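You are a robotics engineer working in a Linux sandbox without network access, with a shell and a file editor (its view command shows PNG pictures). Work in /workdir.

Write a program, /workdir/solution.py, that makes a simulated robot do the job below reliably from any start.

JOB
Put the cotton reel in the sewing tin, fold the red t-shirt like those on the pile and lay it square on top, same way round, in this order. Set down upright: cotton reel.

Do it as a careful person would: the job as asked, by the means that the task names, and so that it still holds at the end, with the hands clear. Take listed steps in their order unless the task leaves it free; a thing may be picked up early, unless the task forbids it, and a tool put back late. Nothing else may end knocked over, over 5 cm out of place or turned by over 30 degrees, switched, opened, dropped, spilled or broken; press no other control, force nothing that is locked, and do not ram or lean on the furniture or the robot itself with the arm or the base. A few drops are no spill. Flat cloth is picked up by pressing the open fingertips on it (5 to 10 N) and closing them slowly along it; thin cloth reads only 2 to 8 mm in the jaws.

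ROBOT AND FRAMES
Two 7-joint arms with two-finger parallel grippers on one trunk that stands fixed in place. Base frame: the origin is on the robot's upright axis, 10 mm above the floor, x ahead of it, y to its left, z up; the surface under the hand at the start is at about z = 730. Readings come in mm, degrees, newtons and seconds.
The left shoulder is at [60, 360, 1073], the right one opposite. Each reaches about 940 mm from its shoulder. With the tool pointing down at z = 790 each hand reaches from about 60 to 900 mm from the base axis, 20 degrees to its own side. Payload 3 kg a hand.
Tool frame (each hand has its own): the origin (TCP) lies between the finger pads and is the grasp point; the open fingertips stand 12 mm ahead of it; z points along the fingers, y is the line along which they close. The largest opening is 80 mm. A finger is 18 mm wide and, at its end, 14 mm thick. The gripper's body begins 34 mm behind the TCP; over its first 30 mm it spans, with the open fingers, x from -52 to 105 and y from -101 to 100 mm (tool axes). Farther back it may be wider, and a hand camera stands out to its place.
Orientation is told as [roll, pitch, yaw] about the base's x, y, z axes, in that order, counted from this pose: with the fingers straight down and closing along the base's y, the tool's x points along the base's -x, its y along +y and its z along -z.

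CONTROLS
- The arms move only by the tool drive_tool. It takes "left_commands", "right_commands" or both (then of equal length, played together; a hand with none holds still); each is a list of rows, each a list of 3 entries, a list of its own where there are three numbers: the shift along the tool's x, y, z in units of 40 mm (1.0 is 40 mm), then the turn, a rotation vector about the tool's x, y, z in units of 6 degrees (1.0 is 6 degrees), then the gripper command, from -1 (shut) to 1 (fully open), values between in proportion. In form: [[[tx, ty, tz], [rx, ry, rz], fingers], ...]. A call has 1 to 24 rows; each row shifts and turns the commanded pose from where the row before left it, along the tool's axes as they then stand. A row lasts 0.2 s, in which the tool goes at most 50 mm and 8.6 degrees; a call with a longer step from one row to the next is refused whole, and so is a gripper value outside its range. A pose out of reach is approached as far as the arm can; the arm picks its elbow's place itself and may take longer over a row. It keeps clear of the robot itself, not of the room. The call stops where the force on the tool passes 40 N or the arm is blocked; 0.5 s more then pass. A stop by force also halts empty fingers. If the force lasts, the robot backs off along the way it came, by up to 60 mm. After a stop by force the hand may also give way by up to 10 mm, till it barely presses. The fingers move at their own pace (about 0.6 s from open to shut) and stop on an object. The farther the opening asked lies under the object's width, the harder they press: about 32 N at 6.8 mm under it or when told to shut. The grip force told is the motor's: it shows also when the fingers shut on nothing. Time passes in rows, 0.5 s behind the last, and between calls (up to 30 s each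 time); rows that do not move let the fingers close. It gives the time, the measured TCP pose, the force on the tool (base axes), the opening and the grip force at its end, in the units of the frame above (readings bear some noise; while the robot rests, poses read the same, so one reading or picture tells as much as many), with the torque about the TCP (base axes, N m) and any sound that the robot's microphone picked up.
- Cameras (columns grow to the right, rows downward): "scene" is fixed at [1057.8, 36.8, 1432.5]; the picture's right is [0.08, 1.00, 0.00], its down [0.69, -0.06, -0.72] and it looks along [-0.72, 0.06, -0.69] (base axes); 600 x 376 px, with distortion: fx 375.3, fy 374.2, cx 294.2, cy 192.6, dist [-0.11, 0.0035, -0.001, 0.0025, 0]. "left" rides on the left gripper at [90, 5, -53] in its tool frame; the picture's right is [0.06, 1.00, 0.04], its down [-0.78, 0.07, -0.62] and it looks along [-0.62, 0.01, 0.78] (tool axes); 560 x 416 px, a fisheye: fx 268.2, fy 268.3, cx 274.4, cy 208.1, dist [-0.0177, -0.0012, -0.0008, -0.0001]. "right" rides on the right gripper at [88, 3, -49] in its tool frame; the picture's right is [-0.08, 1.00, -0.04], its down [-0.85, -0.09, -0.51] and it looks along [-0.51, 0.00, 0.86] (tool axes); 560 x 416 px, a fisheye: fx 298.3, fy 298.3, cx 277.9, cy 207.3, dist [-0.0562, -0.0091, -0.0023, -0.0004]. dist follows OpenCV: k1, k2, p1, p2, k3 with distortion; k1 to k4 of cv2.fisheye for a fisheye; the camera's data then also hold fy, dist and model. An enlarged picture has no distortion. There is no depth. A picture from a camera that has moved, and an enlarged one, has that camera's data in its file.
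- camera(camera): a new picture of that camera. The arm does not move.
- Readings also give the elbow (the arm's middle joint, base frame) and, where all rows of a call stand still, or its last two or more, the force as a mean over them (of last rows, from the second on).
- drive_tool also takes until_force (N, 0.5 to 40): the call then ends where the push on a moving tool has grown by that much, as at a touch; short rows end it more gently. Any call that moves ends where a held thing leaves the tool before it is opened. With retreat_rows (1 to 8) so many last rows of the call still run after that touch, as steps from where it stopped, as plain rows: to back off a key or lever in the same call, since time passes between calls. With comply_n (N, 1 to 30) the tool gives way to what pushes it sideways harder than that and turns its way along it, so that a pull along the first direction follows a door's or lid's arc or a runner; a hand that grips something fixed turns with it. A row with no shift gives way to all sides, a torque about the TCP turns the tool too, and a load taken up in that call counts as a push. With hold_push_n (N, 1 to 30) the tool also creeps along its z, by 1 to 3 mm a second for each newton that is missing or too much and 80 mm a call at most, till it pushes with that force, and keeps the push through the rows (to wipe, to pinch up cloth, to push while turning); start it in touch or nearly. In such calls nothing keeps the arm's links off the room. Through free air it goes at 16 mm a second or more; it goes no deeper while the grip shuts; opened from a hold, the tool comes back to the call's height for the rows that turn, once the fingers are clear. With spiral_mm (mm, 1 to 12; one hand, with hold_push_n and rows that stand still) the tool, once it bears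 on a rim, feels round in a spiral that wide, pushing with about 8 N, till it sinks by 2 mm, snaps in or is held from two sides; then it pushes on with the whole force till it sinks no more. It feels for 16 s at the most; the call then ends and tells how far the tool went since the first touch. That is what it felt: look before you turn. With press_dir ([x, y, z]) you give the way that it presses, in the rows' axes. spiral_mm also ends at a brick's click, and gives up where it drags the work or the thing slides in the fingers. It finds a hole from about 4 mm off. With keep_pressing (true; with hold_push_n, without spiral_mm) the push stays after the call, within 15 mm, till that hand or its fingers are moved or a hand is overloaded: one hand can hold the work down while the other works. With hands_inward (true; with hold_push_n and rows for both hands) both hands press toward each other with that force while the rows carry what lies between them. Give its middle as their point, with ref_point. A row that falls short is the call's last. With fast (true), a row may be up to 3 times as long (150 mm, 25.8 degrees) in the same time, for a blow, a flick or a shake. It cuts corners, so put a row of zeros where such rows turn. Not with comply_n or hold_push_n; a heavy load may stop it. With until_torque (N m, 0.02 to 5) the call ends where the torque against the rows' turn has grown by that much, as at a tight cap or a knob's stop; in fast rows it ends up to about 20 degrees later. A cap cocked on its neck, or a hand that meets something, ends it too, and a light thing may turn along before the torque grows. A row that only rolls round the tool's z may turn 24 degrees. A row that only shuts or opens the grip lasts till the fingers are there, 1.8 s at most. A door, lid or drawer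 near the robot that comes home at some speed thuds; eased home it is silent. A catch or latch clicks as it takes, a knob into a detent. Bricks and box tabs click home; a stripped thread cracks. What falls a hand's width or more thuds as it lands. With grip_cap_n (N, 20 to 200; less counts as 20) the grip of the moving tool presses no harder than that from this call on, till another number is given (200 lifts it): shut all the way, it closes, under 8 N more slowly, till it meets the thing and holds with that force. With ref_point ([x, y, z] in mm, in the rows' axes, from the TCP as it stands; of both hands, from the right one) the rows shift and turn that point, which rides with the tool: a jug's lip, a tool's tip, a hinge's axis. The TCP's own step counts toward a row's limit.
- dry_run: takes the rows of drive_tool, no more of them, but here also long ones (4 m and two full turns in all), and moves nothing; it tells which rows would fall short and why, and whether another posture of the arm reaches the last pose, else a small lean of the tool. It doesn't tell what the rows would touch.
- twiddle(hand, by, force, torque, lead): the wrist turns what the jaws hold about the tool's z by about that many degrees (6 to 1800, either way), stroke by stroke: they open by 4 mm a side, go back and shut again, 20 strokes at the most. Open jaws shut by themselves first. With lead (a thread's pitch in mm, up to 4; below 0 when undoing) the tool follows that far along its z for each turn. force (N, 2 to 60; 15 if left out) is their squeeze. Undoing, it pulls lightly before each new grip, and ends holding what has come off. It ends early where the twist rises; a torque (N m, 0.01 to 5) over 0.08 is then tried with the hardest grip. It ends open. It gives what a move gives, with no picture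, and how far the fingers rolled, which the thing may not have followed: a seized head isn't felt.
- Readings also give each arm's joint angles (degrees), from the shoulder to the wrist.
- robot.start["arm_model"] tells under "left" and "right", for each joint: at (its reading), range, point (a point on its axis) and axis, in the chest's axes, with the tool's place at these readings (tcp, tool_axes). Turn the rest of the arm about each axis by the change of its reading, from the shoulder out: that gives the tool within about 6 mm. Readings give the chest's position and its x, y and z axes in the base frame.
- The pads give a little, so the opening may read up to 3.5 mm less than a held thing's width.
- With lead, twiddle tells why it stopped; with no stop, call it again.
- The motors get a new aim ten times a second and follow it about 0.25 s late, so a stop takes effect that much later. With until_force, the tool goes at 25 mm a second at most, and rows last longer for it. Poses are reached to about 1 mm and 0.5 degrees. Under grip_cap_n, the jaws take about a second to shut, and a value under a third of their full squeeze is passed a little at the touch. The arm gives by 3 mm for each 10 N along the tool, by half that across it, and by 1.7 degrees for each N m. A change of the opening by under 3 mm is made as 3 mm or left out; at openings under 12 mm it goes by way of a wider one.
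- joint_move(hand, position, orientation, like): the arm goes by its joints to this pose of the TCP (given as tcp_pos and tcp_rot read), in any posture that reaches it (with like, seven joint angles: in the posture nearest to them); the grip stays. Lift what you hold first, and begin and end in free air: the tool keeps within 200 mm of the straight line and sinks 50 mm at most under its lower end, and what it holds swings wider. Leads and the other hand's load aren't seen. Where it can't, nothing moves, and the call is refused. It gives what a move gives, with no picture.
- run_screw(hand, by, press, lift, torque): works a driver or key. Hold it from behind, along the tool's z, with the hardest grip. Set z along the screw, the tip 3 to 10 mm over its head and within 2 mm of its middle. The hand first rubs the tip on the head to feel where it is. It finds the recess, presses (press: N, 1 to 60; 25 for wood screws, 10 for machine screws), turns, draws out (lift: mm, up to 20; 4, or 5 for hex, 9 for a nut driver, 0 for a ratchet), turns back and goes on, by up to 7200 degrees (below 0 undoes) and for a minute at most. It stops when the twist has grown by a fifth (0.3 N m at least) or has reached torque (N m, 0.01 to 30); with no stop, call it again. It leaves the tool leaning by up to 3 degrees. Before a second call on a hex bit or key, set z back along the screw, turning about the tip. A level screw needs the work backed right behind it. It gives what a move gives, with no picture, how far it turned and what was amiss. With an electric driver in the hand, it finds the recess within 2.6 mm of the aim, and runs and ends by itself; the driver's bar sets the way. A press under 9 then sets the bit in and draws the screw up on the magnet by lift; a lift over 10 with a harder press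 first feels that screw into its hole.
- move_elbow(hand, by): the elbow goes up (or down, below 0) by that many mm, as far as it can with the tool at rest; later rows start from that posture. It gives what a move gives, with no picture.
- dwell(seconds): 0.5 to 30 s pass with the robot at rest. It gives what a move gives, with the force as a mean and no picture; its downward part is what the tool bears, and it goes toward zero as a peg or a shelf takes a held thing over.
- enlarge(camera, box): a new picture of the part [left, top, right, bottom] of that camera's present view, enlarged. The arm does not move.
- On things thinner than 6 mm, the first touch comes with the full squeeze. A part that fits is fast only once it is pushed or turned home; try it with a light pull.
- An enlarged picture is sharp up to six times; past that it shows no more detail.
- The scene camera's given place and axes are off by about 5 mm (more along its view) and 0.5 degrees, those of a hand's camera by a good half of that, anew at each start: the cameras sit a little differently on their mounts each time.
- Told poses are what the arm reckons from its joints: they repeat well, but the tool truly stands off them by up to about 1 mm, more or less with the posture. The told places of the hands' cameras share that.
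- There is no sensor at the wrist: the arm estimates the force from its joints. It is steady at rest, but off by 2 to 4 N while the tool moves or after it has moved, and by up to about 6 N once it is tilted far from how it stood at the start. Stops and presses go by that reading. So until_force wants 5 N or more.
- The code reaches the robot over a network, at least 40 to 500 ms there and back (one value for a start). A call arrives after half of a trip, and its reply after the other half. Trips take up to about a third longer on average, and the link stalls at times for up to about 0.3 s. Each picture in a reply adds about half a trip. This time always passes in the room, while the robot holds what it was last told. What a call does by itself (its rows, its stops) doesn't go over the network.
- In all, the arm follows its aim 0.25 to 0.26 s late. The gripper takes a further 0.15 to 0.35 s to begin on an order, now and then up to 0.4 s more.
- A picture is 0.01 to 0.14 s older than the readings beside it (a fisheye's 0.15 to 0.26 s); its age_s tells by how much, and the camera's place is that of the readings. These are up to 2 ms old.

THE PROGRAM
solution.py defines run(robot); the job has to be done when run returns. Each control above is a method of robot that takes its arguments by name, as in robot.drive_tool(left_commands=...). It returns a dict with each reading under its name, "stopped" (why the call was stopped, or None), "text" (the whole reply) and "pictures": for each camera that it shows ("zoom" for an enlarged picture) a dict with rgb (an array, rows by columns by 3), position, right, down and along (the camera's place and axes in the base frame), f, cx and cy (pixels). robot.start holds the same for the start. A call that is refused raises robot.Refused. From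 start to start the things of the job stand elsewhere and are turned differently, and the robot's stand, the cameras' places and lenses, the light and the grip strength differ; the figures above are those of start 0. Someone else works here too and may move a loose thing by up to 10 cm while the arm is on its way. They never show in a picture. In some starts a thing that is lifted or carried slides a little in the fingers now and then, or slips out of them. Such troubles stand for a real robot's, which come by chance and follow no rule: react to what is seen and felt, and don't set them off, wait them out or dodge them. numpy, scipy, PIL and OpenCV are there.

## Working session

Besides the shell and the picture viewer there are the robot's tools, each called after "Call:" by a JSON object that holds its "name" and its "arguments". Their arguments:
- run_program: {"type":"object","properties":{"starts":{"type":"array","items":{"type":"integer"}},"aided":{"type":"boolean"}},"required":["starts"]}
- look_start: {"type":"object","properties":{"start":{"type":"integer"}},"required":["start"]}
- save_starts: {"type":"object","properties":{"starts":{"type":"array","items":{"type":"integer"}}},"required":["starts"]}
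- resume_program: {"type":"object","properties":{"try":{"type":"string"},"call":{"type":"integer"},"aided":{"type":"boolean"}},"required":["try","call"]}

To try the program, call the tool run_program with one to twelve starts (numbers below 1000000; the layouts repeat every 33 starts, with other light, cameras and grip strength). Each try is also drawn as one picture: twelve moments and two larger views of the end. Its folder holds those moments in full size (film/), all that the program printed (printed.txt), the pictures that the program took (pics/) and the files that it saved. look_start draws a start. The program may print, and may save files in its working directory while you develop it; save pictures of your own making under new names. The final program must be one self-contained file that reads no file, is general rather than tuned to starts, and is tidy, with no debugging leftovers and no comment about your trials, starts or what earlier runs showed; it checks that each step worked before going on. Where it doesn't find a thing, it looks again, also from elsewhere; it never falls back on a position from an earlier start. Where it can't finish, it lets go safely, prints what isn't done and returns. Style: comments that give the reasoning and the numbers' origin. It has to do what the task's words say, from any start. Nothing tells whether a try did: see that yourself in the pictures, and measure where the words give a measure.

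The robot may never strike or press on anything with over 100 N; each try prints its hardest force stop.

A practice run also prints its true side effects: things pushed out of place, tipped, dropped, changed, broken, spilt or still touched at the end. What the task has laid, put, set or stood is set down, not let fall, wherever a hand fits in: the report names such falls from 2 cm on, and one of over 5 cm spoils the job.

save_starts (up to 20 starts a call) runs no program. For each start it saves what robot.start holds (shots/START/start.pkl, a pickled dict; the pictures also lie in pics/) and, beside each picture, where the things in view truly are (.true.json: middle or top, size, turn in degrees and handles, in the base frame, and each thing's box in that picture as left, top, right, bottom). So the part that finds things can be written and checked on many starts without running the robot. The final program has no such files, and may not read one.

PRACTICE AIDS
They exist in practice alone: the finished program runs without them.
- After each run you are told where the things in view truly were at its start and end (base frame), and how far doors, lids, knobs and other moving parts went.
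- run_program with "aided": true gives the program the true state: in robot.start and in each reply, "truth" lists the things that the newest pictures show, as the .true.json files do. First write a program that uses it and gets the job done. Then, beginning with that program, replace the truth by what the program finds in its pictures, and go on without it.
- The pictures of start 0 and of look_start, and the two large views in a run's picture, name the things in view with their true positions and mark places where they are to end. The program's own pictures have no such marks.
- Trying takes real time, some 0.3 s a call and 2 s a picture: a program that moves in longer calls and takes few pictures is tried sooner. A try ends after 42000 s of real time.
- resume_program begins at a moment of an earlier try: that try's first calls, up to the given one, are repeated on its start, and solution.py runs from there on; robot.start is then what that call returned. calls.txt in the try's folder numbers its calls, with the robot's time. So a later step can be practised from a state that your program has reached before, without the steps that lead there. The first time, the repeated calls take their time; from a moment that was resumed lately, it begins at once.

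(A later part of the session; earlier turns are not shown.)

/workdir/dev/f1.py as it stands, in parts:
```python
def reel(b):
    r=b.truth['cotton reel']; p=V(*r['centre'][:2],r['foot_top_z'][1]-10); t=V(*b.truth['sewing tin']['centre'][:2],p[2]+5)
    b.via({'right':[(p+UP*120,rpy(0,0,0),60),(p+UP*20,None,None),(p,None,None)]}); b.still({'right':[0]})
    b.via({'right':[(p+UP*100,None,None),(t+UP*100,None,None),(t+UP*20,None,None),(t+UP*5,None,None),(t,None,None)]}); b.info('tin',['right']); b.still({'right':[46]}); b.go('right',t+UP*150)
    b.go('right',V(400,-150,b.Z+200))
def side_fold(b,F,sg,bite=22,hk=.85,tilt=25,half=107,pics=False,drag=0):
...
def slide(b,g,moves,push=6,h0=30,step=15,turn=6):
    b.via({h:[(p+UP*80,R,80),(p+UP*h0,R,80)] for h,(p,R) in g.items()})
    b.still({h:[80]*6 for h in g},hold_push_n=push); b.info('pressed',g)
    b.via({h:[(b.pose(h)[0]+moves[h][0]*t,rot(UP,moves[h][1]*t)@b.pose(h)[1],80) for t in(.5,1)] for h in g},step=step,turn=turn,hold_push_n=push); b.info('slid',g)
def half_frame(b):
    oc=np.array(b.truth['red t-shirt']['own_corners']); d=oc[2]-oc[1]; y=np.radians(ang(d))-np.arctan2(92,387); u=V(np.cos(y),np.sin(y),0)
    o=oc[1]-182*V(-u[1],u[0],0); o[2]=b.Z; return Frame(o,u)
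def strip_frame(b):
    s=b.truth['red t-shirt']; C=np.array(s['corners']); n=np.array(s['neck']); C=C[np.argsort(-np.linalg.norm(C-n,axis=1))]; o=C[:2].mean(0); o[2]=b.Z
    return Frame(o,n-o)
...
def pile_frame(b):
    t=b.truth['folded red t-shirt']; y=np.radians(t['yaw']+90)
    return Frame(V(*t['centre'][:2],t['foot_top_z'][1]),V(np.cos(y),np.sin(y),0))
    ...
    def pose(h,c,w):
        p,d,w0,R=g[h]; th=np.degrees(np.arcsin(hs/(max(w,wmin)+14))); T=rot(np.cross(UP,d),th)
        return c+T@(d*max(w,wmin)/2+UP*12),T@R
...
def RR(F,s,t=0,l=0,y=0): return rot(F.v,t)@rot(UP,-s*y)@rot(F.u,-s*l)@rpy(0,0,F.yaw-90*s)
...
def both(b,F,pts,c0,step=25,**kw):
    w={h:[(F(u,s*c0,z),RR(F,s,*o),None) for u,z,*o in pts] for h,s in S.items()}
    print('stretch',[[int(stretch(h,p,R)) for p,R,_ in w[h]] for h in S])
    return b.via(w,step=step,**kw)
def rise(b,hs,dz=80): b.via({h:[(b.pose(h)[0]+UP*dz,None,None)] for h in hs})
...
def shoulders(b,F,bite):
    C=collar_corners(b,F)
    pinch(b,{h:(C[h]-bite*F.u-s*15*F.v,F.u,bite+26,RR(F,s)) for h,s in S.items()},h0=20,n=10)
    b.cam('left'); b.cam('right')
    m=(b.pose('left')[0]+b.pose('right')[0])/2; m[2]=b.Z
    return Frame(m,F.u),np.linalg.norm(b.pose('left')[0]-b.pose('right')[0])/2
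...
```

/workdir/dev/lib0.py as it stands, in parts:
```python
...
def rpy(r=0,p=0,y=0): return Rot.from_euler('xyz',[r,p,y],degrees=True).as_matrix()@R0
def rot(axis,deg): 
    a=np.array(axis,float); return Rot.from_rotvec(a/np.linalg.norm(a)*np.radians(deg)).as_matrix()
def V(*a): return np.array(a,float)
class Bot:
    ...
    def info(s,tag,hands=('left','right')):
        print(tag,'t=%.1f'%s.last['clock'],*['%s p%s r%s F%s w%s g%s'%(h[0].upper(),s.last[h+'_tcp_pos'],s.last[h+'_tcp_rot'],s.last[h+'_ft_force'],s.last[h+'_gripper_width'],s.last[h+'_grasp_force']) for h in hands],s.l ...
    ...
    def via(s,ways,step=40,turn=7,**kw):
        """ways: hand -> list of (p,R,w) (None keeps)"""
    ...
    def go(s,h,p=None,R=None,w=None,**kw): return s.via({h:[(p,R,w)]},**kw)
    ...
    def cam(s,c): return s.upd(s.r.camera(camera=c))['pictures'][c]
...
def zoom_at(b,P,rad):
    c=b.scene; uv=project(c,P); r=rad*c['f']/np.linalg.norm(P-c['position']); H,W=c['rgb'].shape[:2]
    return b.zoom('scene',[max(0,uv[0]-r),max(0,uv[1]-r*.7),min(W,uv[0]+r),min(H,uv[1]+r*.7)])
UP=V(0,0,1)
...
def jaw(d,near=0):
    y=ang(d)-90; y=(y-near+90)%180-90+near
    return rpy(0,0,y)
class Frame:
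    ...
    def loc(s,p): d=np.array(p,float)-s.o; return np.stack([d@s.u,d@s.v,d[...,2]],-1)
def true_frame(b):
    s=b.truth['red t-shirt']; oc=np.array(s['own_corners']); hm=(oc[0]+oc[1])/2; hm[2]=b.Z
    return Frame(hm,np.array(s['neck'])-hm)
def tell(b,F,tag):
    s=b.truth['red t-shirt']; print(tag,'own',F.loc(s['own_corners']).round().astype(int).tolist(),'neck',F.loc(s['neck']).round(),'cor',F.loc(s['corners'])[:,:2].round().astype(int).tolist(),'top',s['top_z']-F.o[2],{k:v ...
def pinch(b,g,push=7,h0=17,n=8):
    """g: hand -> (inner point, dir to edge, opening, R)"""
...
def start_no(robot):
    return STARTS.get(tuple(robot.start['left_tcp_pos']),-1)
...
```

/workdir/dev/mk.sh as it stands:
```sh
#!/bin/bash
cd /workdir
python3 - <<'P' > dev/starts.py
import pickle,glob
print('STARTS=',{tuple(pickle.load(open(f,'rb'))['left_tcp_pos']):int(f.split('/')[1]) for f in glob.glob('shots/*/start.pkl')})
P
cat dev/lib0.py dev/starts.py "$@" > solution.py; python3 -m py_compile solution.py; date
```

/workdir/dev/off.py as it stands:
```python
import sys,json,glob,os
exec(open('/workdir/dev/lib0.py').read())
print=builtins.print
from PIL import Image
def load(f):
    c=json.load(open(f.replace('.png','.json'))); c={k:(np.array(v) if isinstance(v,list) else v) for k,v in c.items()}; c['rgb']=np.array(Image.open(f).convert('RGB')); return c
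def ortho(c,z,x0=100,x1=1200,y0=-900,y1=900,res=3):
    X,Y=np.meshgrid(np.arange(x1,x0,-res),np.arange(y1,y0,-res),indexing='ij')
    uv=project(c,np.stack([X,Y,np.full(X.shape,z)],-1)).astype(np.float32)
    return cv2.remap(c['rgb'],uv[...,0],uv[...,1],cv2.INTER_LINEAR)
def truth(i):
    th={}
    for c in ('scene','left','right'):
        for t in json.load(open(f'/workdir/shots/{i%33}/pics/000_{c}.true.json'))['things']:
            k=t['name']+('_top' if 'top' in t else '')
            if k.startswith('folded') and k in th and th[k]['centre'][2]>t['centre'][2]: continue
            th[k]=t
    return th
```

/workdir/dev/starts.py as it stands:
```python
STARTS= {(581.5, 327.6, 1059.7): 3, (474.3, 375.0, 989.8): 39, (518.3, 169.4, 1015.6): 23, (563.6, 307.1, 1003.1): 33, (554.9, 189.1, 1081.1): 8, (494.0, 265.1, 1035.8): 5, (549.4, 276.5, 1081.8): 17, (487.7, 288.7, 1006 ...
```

```bash
cd /workdir; python3 - <<'E'
import pickle,numpy as np
s=pickle.load(open('shots/0/start.pkl','rb'))
print(s.keys()); 
import pprint; pprint.pprint(s['arm_model'],width=200)
for i in range(0,40,3):
    s=pickle.load(open(f'shots/{i}/start.pkl','rb')); print(i,s['left_tcp_pos'],s['left_tcp_rot'],s['right_tcp_pos'],s['right_tcp_rot'],s['chest position'],s['chest axes'])
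E
cat > /tmp/t.py <<'E'
exec(open('dev/off.py').read())
for i in range(40):
  for c in ('scene','left','right'):
    th={t['name']:t for t in json.load(open(f'/workdir/shots/{i}/pics/000_{c}.true.json'))['things']}
    if 'red t-shirt' in th:
        s=th['red t-shirt']; o=np.array(s['own_corners']); print(i,np.linalg.norm(o[0]-o[1]).round(),np.linalg.norm(o[2]-o[3]).round(),np.linalg.norm(o[:2].mean(0)-s['neck']).round(),th.get('folded red t-shirt',{}).get('size'),end=' | '); break
E
python3 /tmp/t.py; head -c 1500 runs/013_start31/calls.txt
```

```text
dict_keys(['stopped', 'text', 'clock', 'left_tcp_pos', 'left_tcp_rot', 'left_ft_force', 'left_torque', 'left_gripper_width', 'left_grasp_force', 'left_joint angles', 'left_elbow', 'right_tcp_pos', 'right_tcp_rot', 'right_ft_force', 'right_torque', 'right_gripper_width', 'right_grasp_force', 'right_joint angles', 'right_elbow', 'chest position', 'chest axes', 'pictures', 'arm_model'])
{'left': {'at': [0.72, -14.26, 4.68, 143.87, 1.49, 50.37, 4.3],
          'axis': [[0.0, 0.0, -1.0], [0.0126, 0.9999, 0.0], [0.2463, -0.0031, -0.9692], [0.0916, 0.9956, 0.0201], [-0.7678, 0.0577, 0.6381], [0.075, 0.9972, 0.0], [0.0004, 0.0, 1.0]],
          'point': [[60.0, 360.0, 0.0], [60.0, 360.0, 0.0], [-17.8, 361.0, 306.3], [61.8, 353.3, 326.5], [408.9, 325.0, 145.0], [408.9, 325.0, 145.0], [496.6, 318.4, 38.0]],
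          'range': [[-164.0, 164.0], [-99.0, 99.0], [-164.0, 164.0], [6.0, 174.0], [-164.0, 164.0], [-33.0, 179.0], [-209.0, 119.0]],
          'slides': [False, False, False, False, False, False, False],
          'tcp': [496.6, 318.4, -62.0],
          'tool_axes': [[-1.0, 0.0, 0.0004], [0.0, 1.0, 0.0], [-0.0004, 0.0, -1.0]]},
 'right': {'at': [18.34, 22.47, 4.18, 92.49, -1.79, 65.08, 22.93],
           'axis': [[0.0, 0.0, 1.0], [-0.3146, 0.9492, 0.0], [0.3628, 0.1203, 0.9241], [-0.3778, 0.9255, 0.0279], [0.8353, 0.3536, -0.421], [-0.3901, 0.9208, -0.0005], [0.0005, -0.0003, -1.0]],
           'point': [[60.0, -360.0, 0.0], [60.0, -360.0, 0.0], [174.6, -322.0, 292.0], [244.9, -292.4, 260.6], [598.6, -145.4, 173.7], [598.6, -145.4, 173.7], [679.7, -111.1, 66.7]],
           'range': [[-164.0, 164.0], [-99.0, 99.0], [-164.0, 164.0], [6.0, 174.0], [-164.0, 164.0], [-33.0, 179.0], [-209.0, 119.0]],
           'slides': [False, False, False, False, False, False, False],
           'tcp': [679.8, -111.1, -33.3],
           'tool_axes': [[-1.0, -0.0004, -0.0005], [-0.0004, 1.0, -0.0003], [0.0005, -0.0003, -1.0]]}}
0 [496.5, 318.5, 1011.1] [0.0, 0.0, 0.0] [679.7, -111.1, 1039.7] [0.0, 0.0, 0.0] [0.0, 0.3, 1073.0] [[1.0, 0.0, 0.0], [0.0, 1.0, 0.0], [0.0, 0.0, 1.0]]
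3 [581.5, 327.6, 1059.7] [0.0, 0.0, 0.0] [643.3, -120.3, 1050.7] [0.0, 0.0, -0.1] [-0.1, -0.1, 1072.9] [[1.0, 0.0, 0.0], [0.0, 1.0, 0.0], [0.0, 0.0, 1.0]]
6 [562.0, 323.0, 1037.4] [0.0, 0.0, 0.1] [478.3, -80.7, 1002.9] [0.0, 0.0, 0.1] [0.0, 0.2, 1073.0] [[1.0, 0.0005, 0.0], [-0.0005, 1.0, 0.0], [0.0, 0.0, 1.0]]
9 [586.4, 362.2, 975.1] [0.0, 0.0, 0.0] [486.1, -184.8, 1008.9] [-0.1, -0.1, 0.0] [-0.0, -0.0, 1073.0] [[1.0, 0.0, 0.0], [0.0, 1.0, 0.0], [0.0, 0.0, 1.0]]
12 [632.4, 122.2, 1073.1] [0.0, 0.1, 0.0] [575.5, -366.9, 978.6] [0.0, 0.0, 0.0] [0.1, -0.2, 1073.1] [[1.0, -0.0001, 0.0], [0.0001, 1.0, 0.0], [0.0, 0.0, 1.0]]
15 [664.4, 138.5, 968.5] [0.0, 0.0, -0.1] [581.7, -380.0, 1058.7] [0.0, -0.1, -0.1] [-0.0, -0.0, 1072.9] [[1.0, -0.0004, 0.0], [0.0004, 1.0, 0.0], [0.0, 0.0, 1.0]]
18 [572.8, 390.6, 1004.4] [0.0, 0.0, 0.0] [579.7, -114.0, 1026.5] [0.0, 0.0, -0.1] [0.0, 0.1, 1073.1] [[1.0, -0.0003, 0.0], [0.0003, 1.0, 0.0], [0.0, 0.0, 1.0]]
21 [532.0, 341.8, 1045.4] [-0.1, -0.1, 0.1] [519.8, -144.5, 991.9] [0.0, -0.1, 0.0] [0.0, -0.0, 1073.1] [[1.0, 0.0, 0.0], [0.0, 1.0, 0.0], [0.0, 0.0, 1.0]]
24 [513.6, 414.8, 1078.8] [0.0, -0.1, -0.1] [638.7, -139.0, 1031.8] [-0.1, 0.1, -0.1] [-0.2, 0.1, 1073.0] [[1.0, -0.0004, 0.0], [0.0004, 1.0, 0.0], [0.0, 0.0, 1.0]]
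27 [577.6, 358.0, 1019.6] [0.0, 0.0, 0.0] [572.7, -122.8, 1057.6] [0.0, 0.0, 0.1] [-0.0, -0.0, 1073.2] [[1.0, 0.0004, 0.0], [-0.0004, 1.0, 0.0], [0.0, 0.0, 1.0]]
30 [553.1, 315.9, 1025.8] [0.2, -0.1, -0.1] [587.2, -125.7, 1066.9] [0.0, -0.1, 0.1] [0.0, -0.0, 1072.8] [[1.0, 0.0, 0.0], [0.0, 1.0, 0.0], [0.0, 0.0, 1.0]]
33 [563.6, 307.1, 1003.1] [0.0, 0.0, 0.0] [541.0, -105.6, 996.0] [0.0, 0.0, 0.0] [-0.0, 0.1, 1072.8] [[1.0, 0.0, 0.0], [0.0, 1.0, 0.0], [0.0, 0.0, 1.0]]
36 [511.1, 257.9, 1001.4] [0.0, 0.1, 0.0] [625.2, -190.3, 1084.0] [-0.2, 0.1, 0.1] [0.2, 0.1, 1073.1] [[1.0, 0.0, 0.0], [0.0, 1.0, 0.0], [0.0, 0.0, 1.0]]
39 [474.3, 375.0, 989.8] [0.0, 0.0, 0.0] [405.9, -57.6, 1071.6] [-0.1, -0.1, 0.0] [0.0, -0.0, 1073.1] [[1.0, 0.0, 0.0], [0.0, 1.0, 0.0], [0.0, 0.0, 1.0]]
0 364.0 549.0 484.0 [215.0, 244.0, 21.0] | 1 365.0 549.0 484.0 [215.0, 244.0, 21.0] | 2 364.0 549.0 484.0 [215.0, 244.0, 21.0] | 3 365.0 548.0 484.0 [215.0, 244.0, 21.0] | 4 362.0 495.0 481.0 [215.0, 244.0, 21.0] | 5 364.0 548.0 484.0 [215.0, 244.0, 21.0] | 6 365.0 549.0 483.0 [215.0, 244.0, 21.0] | 7 364.0 549.0 484.0 [215.0, 244.0, 21.0] | 8 364.0 549.0 484.0 [215.0, 244.0, 21.0] | 9 365.0 549.0 483.0 [215.0, 244.0, 21.0] | 10 364.0 549.0 484.0 [215.0, 244.0, 21.0] | 11 364.0 443.0 482.0 [215.0, 244.0, 21.0] | 12 365.0 548.0 484.0 [215.0, 244.0, 21.0] | 13 365.0 549.0 484.0 [215.0, 244.0, 21.0] | 14 366.0 550.0 484.0 [215.0, 244.0, 21.0] | 15 365.0 549.0 483.0 [215.0, 244.0, 21.0] | 16 365.0 549.0 484.0 [215.0, 244.0, 21.0] | 17 363.0 423.0 481.0 [215.0, 244.0, 21.0] | 18 365.0 550.0 484.0 [215.0, 244.0, 21.0] | 19 365.0 549.0 483.0 [215.0, 244.0, 21.0] | 20 365.0 549.0 483.0 [215.0, 244.0, 21.0] | 21 300.0 548.0 402.0 [215.0, 244.0, 21.0] | 22 365.0 534.0 478.0 [215.0, 244.0, 21.0] | 23 365.0 549.0 484.0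 [215.0, 244.0, 21.0] | 24 366.0 537.0 473.0 [215.0, 244.0, 21.0] | 25 365.0 549.0 483.0 [215.0, 244.0, 21.0] | 26 365.0 548.0 483.0 [215.0, 244.0, 21.0] | 27 364.0 549.0 484.0 [215.0, 244.0, 21.0] | 28 365.0 549.0 484.0 [215.0, 244.0, 21.0] | 29 365.0 549.0 483.0 [215.0, 244.0, 21.0] | 30 365.0 549.0 484.0 [215.0, 244.0, 21.0] | 31 364.0 548.0 484.0 [215.0, 244.0, 21.0] | 32 365.0 549.0 484.0 [215.0, 244.0, 21.0] | 33 364.0 549.0 484.0 [215.0, 244.0, 21.0] | 34 365.0 549.0 484.0 [215.0, 244.0, 21.0] | 35 364.0 549.0 484.0 [215.0, 244.0, 21.0] | 36 365.0 548.0 484.0 [215.0, 244.0, 21.0] | 37 362.0 495.0 481.0 [215.0, 244.0, 21.0] | 38 364.0 548.0 484.0 [215.0, 244.0, 21.0] | 39 366.0 549.0 484.0 [215.0, 244.0, 21.0] | 1 3.3 s drive_tool
2 5.4 s drive_tool
3 10.1 s drive_tool
4 11.3 s drive_tool
5 12.9 s drive_tool
6 16.0 s drive_tool
7 19.6 s drive_tool
8 23.4 s drive_tool
9 27.1 s drive_tool
10 29.5 s drive_tool
11 34.1 s drive_tool
12 36.1 s drive_tool
13 38.5 s drive_tool
14 39.9 s drive_tool
15 40.2 s camera
16 45.7 s drive_tool
17 49.8 s drive_tool
18 53.5 s drive_tool
19 56.4 s drive_tool
20 56.7 s camera
21 60.1 s drive_tool
22 63.9 s drive_tool
23 65.9 s drive_tool
24 69.1 s drive_tool
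25 70.5 s drive_tool
26 70.9 s camera
27 74.3 s drive_tool
28 78.5 s drive_tool
29 78.8 s camera
30 79.3 s camera
31 82.3 s drive_tool
32 82.6 s camera
33 88.0 s drive_tool
34 88.4 s camera
35 93.3 s drive_tool
36 95.3 s drive_tool
37 95.6 s camera
38 96.1 s camera
39 98.9 s drive_tool
40 100.4 s drive_tool
41 102.4 s drive_tool
42 104.5 s drive_tool
```

```bash
cd /workdir; cat > dev/e11.py <<'E'
def edge_at(b,F):
    s=b.truth['red t-shirt']; oc=F.loc(s['own_corners'])
    return (oc[0][1]-182)/2+5,(oc[3][1]-274)/2+5
def flip(b,F,cL,mode,bite=22,aL=440):
    e0,e1=edge_at(b,F); print('edges',e0,e1)
    E={'right':F(22,e0),'left':F(aL,e1)}
    pinch(b,{h:(E[h]+F.v*bite,-F.v,bite+22,jaw(F.v)) for h in E},h0=20,n=10); b.cam('left'); b.cam('right')
    P={h:b.pose(h) for h in E}; cf=cL-215
    if mode=='high': pts=[(-70,60,0),(cf+165,395,0),(cf+150,360,0),(cf,205,0)]
    else: pts=[(-95,60,0),(cf-55,200,0)]
    mk=lambda pts:{h:[(F(F.loc(P[h][0])[0],c,z),rot(F.u,-t)@P[h][1],0) for c,z,t in pts] for h in E}
    b.via(mk(pts),step=22); b.cam('scene'); tell(b,F,'up'); b.info('up')
    b.via(mk([(cf+10,195,5),(cf+60,160,10),(cf+120,105,20),(cf+165,55,25),(cf+195,30,25)]),step=22); b.cam('scene'); tell(b,F,'over'); b.info('over')
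    b.via({h:[(None,None,40),(b.pose(h)[0]+F.v*25+UP*5,None,None),(b.pose(h)[0]+F.v*45+UP*50,None,None)] for h in E},step=20)
def run(robot):
    b=Bot(robot); t0=time.time(); n=start_no(robot)
    b.scene=robot.start['pictures']['scene']; b.Z=b.truth['cotton reel']['foot_top_z'][0]; G=pile_frame(b)
    reel(b)
    F=true_frame(b)
    side_fold(b,F,-1); b.cam('scene'); F=half_frame(b); tell(b,F,'half')
    flip(b,F,20,'high' if n<33 else 'mid',aL=440 if n%33 else 415)
    rise(b,S,100); b.go('right',V(420,-250,b.Z+250),rpy(0,0,90)); b.go('left',F(220,-90,420),rpy(0,22,0),80); b.cam('left'); tell(b,F,'flipped')
    F=strip_frame(b); tell(b,F,'strip')
    back=0
    while np.linalg.norm((F(475-back,-85)-V(60,-360,0))[:2])>780: back+=5
    print('back',back)
    if back>0:
        slide(b,{'left':(F(back+40,0),rpy(0,0,F.yaw-90))},{'left':(-back*F.u,0)},h0=24); rise(b,['left'],120); b.cam('scene'); tell(b,F,'back')
    F=strip_frame(b)
    b.go('left',F(460,110,130),RR(F,1))
    H,c0=shoulders(b,F,28)
    both(b,H,[(-15,70,0,5),(-100,190,-15,12),(-180,280,-30,15),(-200,545,-40,15)],c0); b.cam('scene'); tell(b,H,'hang')
    both(b,G,[(115,480,-45,15)],c0); b.cam('scene'); tell(b,G,'hang')
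    both(b,G,[(110,455,-45,15),(70,425,-40,15),(-110,250,0,12)],c0); zoom_at(b,G(0,0,100),280); tell(b,G,'half')
    both(b,G,[(-105,220,5,12),(-40,170,10,12),(40,100,15,12),(85,55,20,12),(100,33,20,12)],c0); b.cam('left'); tell(b,G,'laid')
    b.via({h:[(None,None,40),(b.pose(h)[0]+G.u*25+UP*5,None,None),(b.pose(h)[0]+G.u*25+UP*60,None,None)] for h in S},step=15)
    b.via({'left':[(V(500,200,1000),rpy(0,0,-45),80)]}); b.via({'right':[(G(0,0,200),rpy(0,22,G.yaw),80)]}); b.cam('right'); zoom_at(b,G(0,0,0),220); tell(b,G,'end')
    print(time.time()-t0)
E
bash dev/mk.sh dev/f1.py dev/e11.py
```

```text
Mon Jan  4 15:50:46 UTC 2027
```

Call:
{"name": "run_program", "arguments": {"starts": [0,1,2,33,34,35], "aided": true}}

```text
start 0: the program ran to its end; ended at 101 s after 49 calls; force stops 0; side effects: none; picture: runs/016_start0/film.png
truly, at the start (base frame, mm): cotton reel middle [302.0, 78.0, 756.0], turned 178.0 degrees; sewing tin top [670.0, -136.0, 735.0], turned -11.0 degrees; red t-shirt middle [649.0, 250.0, 733.0], its own corners (two of the hem, then the upper outer ends) [[392.0, 64.0, 732.0], [387.0, 428.0, 733.0], [772.0, 527.0, 733.0], [781.0, -22.0, 733.0]], the middle of its top edge [873.0, 254.0, 732.0], 100% lying open; sewing tin middle [670.0, -136.0, 757.0], turned -11.0 degrees; folded red t-shirt middle [434.0, -210.0, 782.0], turned -91.0 degrees; folded red t-shirt middle [432.0, -209.0, 761.0], turned -90.0 degrees; folded red t-shirt middle [437.0, -217.0, 741.0], turned -93.0 degrees
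truly, at the end (base frame, mm): cotton reel middle [686.0, -97.0, 760.0], turned -179.0 degrees; sewing tin top [673.0, -131.0, 735.0], turned -10.0 degrees; red t-shirt middle [431.0, -217.0, 784.0], its own corners (two of the hem, then the upper outer ends) [[462.0, -340.0, 732.0], [474.0, -104.0, 732.0], [526.0, -19.0, 731.0], [530.0, -424.0, 731.0]], the middle of its top edge [509.0, -219.0, 794.0], 40% lying open; folded red t-shirt middle [434.0, -210.0, 782.0], turned -91.0 degrees; folded red t-shirt middle [432.0, -209.0, 761.0], turned -90.0 degrees; folded red t-shirt middle [437.0, -217.0, 741.0], turned -93.0 degrees; sewing tin middle [673.0, -131.0, 757.0], turned -10.0 degrees

start 1: the program ran to its end; ended at 117 s after 48 calls; force stops 0; side effects: none; picture: runs/016_start1/film.png
truly, at the start (base frame, mm): cotton reel middle [342.0, -21.0, 769.0], turned 152.0 degrees; sewing tin top [673.0, -219.0, 749.0], turned -19.0 degrees; red t-shirt middle [579.0, 242.0, 747.0], its own corners (two of the hem, then the upper outer ends) [[337.0, 36.0, 747.0], [303.0, 399.0, 748.0], [680.0, 527.0, 748.0], [730.0, -20.0, 748.0]], the middle of its top edge [802.0, 262.0, 747.0], 100% lying open; folded red t-shirt middle [440.0, -224.0, 797.0], turned -80.0 degrees; folded red t-shirt middle [441.0, -219.0, 776.0], turned -79.0 degrees; sewing tin middle [673.0, -219.0, 770.0], turned -19.0 degrees; folded red t-shirt middle [449.0, -226.0, 755.0], turned -82.0 degrees
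truly, at the end (base frame, mm): cotton reel middle [676.0, -222.0, 773.0], turned 152.0 degrees; sewing tin top [673.0, -219.0, 749.0], turned -19.0 degrees; red t-shirt middle [455.0, 121.0, 764.0], its own corners (two of the hem, then the upper outer ends) [[250.0, 152.0, 747.0], [275.0, 169.0, 747.0], [565.0, 70.0, 755.0], [480.0, 101.0, 792.0]], the middle of its top edge [528.0, 42.0, 775.0], 34% lying open; folded red t-shirt middle [440.0, -224.0, 797.0], turned -80.0 degrees; folded red t-shirt middle [441.0, -219.0, 776.0], turned -79.0 degrees; folded red t-shirt middle [449.0, -226.0, 755.0], turned -82.0 degrees; sewing tin middle [673.0, -219.0, 770.0], turned -19.0 degrees

start 2: the program ran to its end; ended at 102 s after 49 calls; force stops 0; side effects: none; picture: runs/016_start2/film.png
truly, at the start (base frame, mm): cotton reel middle [467.0, -39.0, 757.0], turned 13.0 degrees; sewing tin top [766.0, -201.0, 738.0], turned 34.0 degrees; red t-shirt middle [571.0, 245.0, 737.0], its own corners (two of the hem, then the upper outer ends) [[368.0, 1.0, 736.0], [272.0, 352.0, 737.0], [621.0, 543.0, 737.0], [766.0, 14.0, 737.0]], the middle of its top edge [787.0, 304.0, 736.0], 100% lying open; folded red t-shirt middle [491.0, -264.0, 786.0], turned -76.0 degrees; folded red t-shirt middle [491.0, -259.0, 765.0], turned -74.0 degrees; folded red t-shirt middle [500.0, -265.0, 745.0], turned -77.0 degrees; sewing tin middle [766.0, -201.0, 757.0], turned 34.0 degrees
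truly, at the end (base frame, mm): cotton reel middle [767.0, -202.0, 760.0], turned 13.0 degrees; sewing tin top [766.0, -201.0, 738.0], turned 34.0 degrees; red t-shirt middle [504.0, -261.0, 803.0], its own corners (two of the hem, then the upper outer ends) [[559.0, -139.0, 774.0], [638.0, -275.0, 766.0], [467.0, -391.0, 735.0], [441.0, -193.0, 803.0]], the middle of its top edge [598.0, -241.0, 830.0], 32% lying open; folded red t-shirt middle [491.0, -264.0, 786.0], turned -76.0 degrees; folded red t-shirt middle [491.0, -259.0, 765.0], turned -74.0 degrees; folded red t-shirt middle [500.0, -265.0, 745.0], turned -77.0 degrees; sewing tin middle [766.0, -201.0, 757.0], turned 34.0 degrees

start 33: the program ran to its end; ended at 100 s after 48 calls; force stops 0; side effects: none; picture: runs/016_start33/film.png
truly, at the start (base frame, mm): cotton reel middle [302.0, 78.0, 756.0], turned 178.0 degrees; sewing tin top [670.0, -136.0, 735.0], turned -11.0 degrees; red t-shirt middle [649.0, 250.0, 733.0], its own corners (two of the hem, then the upper outer ends) [[392.0, 64.0, 732.0], [387.0, 428.0, 733.0], [772.0, 527.0, 733.0], [781.0, -22.0, 733.0]], the middle of its top edge [873.0, 254.0, 732.0], 100% lying open; folded red t-shirt middle [434.0, -210.0, 782.0], turned -91.0 degrees; folded red t-shirt middle [432.0, -209.0, 761.0], turned -90.0 degrees; sewing tin middle [670.0, -136.0, 757.0], turned -11.0 degrees; folded red t-shirt middle [437.0, -217.0, 741.0], turned -93.0 degrees
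truly, at the end (base frame, mm): cotton reel middle [643.0, -120.0, 749.0], turned 8.0 degrees; sewing tin top [673.0, -128.0, 735.0], turned -12.0 degrees; red t-shirt middle [420.0, -208.0, 784.0], its own corners (two of the hem, then the upper outer ends) [[495.0, -339.0, 732.0], [496.0, -100.0, 732.0], [516.0, -15.0, 732.0], [512.0, -401.0, 731.0]], the middle of its top edge [457.0, -209.0, 798.0], 36% lying open; folded red t-shirt middle [434.0, -210.0, 782.0], turned -91.0 degrees; folded red t-shirt middle [432.0, -209.0, 761.0], turned -90.0 degrees; folded red t-shirt middle [437.0, -217.0, 741.0], turned -93.0 degrees; sewing tin middle [673.0, -128.0, 757.0], turned -12.0 degrees

start 34: the program ran to its end; ended at 118 s after 48 calls; force stops 0; side effects: none; picture: runs/016_start34/film.png
truly, at the start (base frame, mm): cotton reel middle [342.0, -21.0, 769.0], turned 152.0 degrees; sewing tin top [673.0, -219.0, 749.0], turned -19.0 degrees; red t-shirt middle [579.0, 242.0, 747.0], its own corners (two of the hem, then the upper outer ends) [[337.0, 36.0, 747.0], [303.0, 399.0, 748.0], [680.0, 527.0, 748.0], [730.0, -20.0, 748.0]], the middle of its top edge [802.0, 262.0, 747.0], 100% lying open; sewing tin middle [673.0, -219.0, 770.0], turned -19.0 degrees; folded red t-shirt middle [440.0, -224.0, 797.0], turned -80.0 degrees; folded red t-shirt middle [441.0, -219.0, 776.0], turned -79.0 degrees; folded red t-shirt middle [449.0, -226.0, 755.0], turned -82.0 degrees
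truly, at the end (base frame, mm): cotton reel middle [675.0, -218.0, 773.0], turned 152.0 degrees; sewing tin top [673.0, -219.0, 749.0], turned -19.0 degrees; red t-shirt middle [452.0, -247.0, 804.0], its own corners (two of the hem, then the upper outer ends) [[518.0, -266.0, 809.0], [474.0, -99.0, 747.0], [503.0, -94.0, 753.0], [467.0, -397.0, 746.0]], the middle of its top edge [534.0, -293.0, 829.0], 35% lying open; folded red t-shirt middle [440.0, -224.0, 797.0], turned -80.0 degrees; folded red t-shirt middle [441.0, -219.0, 776.0], turned -79.0 degrees; folded red t-shirt middle [449.0, -226.0, 755.0], turned -82.0 degrees; sewing tin middle [673.0, -219.0, 770.0], turned -19.0 degrees

start 35: the program crashed; ended at 70 s after 38 calls; force stops 0; side effects: none; picture: runs/016_start35/film.png
truly, at the start (base frame, mm): cotton reel middle [467.0, -39.0, 757.0], turned 13.0 degrees; sewing tin top [766.0, -201.0, 738.0], turned 34.0 degrees; red t-shirt middle [571.0, 245.0, 737.0], its own corners (two of the hem, then the upper outer ends) [[368.0, 1.0, 736.0], [272.0, 352.0, 737.0], [621.0, 543.0, 737.0], [766.0, 14.0, 737.0]], the middle of its top edge [787.0, 304.0, 736.0], 100% lying open; folded red t-shirt middle [491.0, -264.0, 786.0], turned -76.0 degrees; folded red t-shirt middle [491.0, -259.0, 765.0], turned -74.0 degrees; folded red t-shirt middle [500.0, -265.0, 745.0], turned -77.0 degrees; sewing tin middle [766.0, -201.0, 757.0], turned 34.0 degrees
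truly, at the end (base frame, mm): cotton reel middle [766.0, -202.0, 760.0], turned 13.0 degrees; sewing tin top [766.0, -201.0, 738.0], turned 34.0 degrees; red t-shirt middle [474.0, 124.0, 743.0], its own corners (two of the hem, then the upper outer ends) [[238.0, 102.0, 709.0], [242.0, 63.0, 701.0], [560.0, 259.0, 736.0], [592.0, 161.0, 748.0]], the middle of its top edge [691.0, 154.0, 736.0], 48% lying open; sewing tin middle [766.0, -201.0, 757.0], turned 34.0 degrees; folded red t-shirt middle [491.0, -264.0, 786.0], turned -76.0 degrees; folded red t-shirt middle [491.0, -259.0, 765.0], turned -74.0 degrees; folded red t-shirt middle [500.0, -265.0, 745.0], turned -77.0 degrees
Traceback (most recent call last):
  File "solution.py", line 237, in run
    both(b,G,[(115,480,-45,15)],c0); b.cam('scene'); tell(b,G,'hang')
    ~~~~^^^^^^^^^^^^^^^^^^^^^^^^^^^
  File "solution.py", line 189, in both
    return b.via(w,step=step,**kw)
           ~~~~~^^^^^^^^^^^^^^^^^^
  File "solution.py", line 55, in via
    return s.play(paths,**kw)
           ~~~~~~^^^^^^^^^^^^
  File "solution.py", line 37, in play
    rep=s.upd(s.r.drive_tool(**a,**kw))
              ~~~~~~~~~~~~~~^^^^^^^^^^
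Refused: row 1 steps farther than a row can; nothing moved
```

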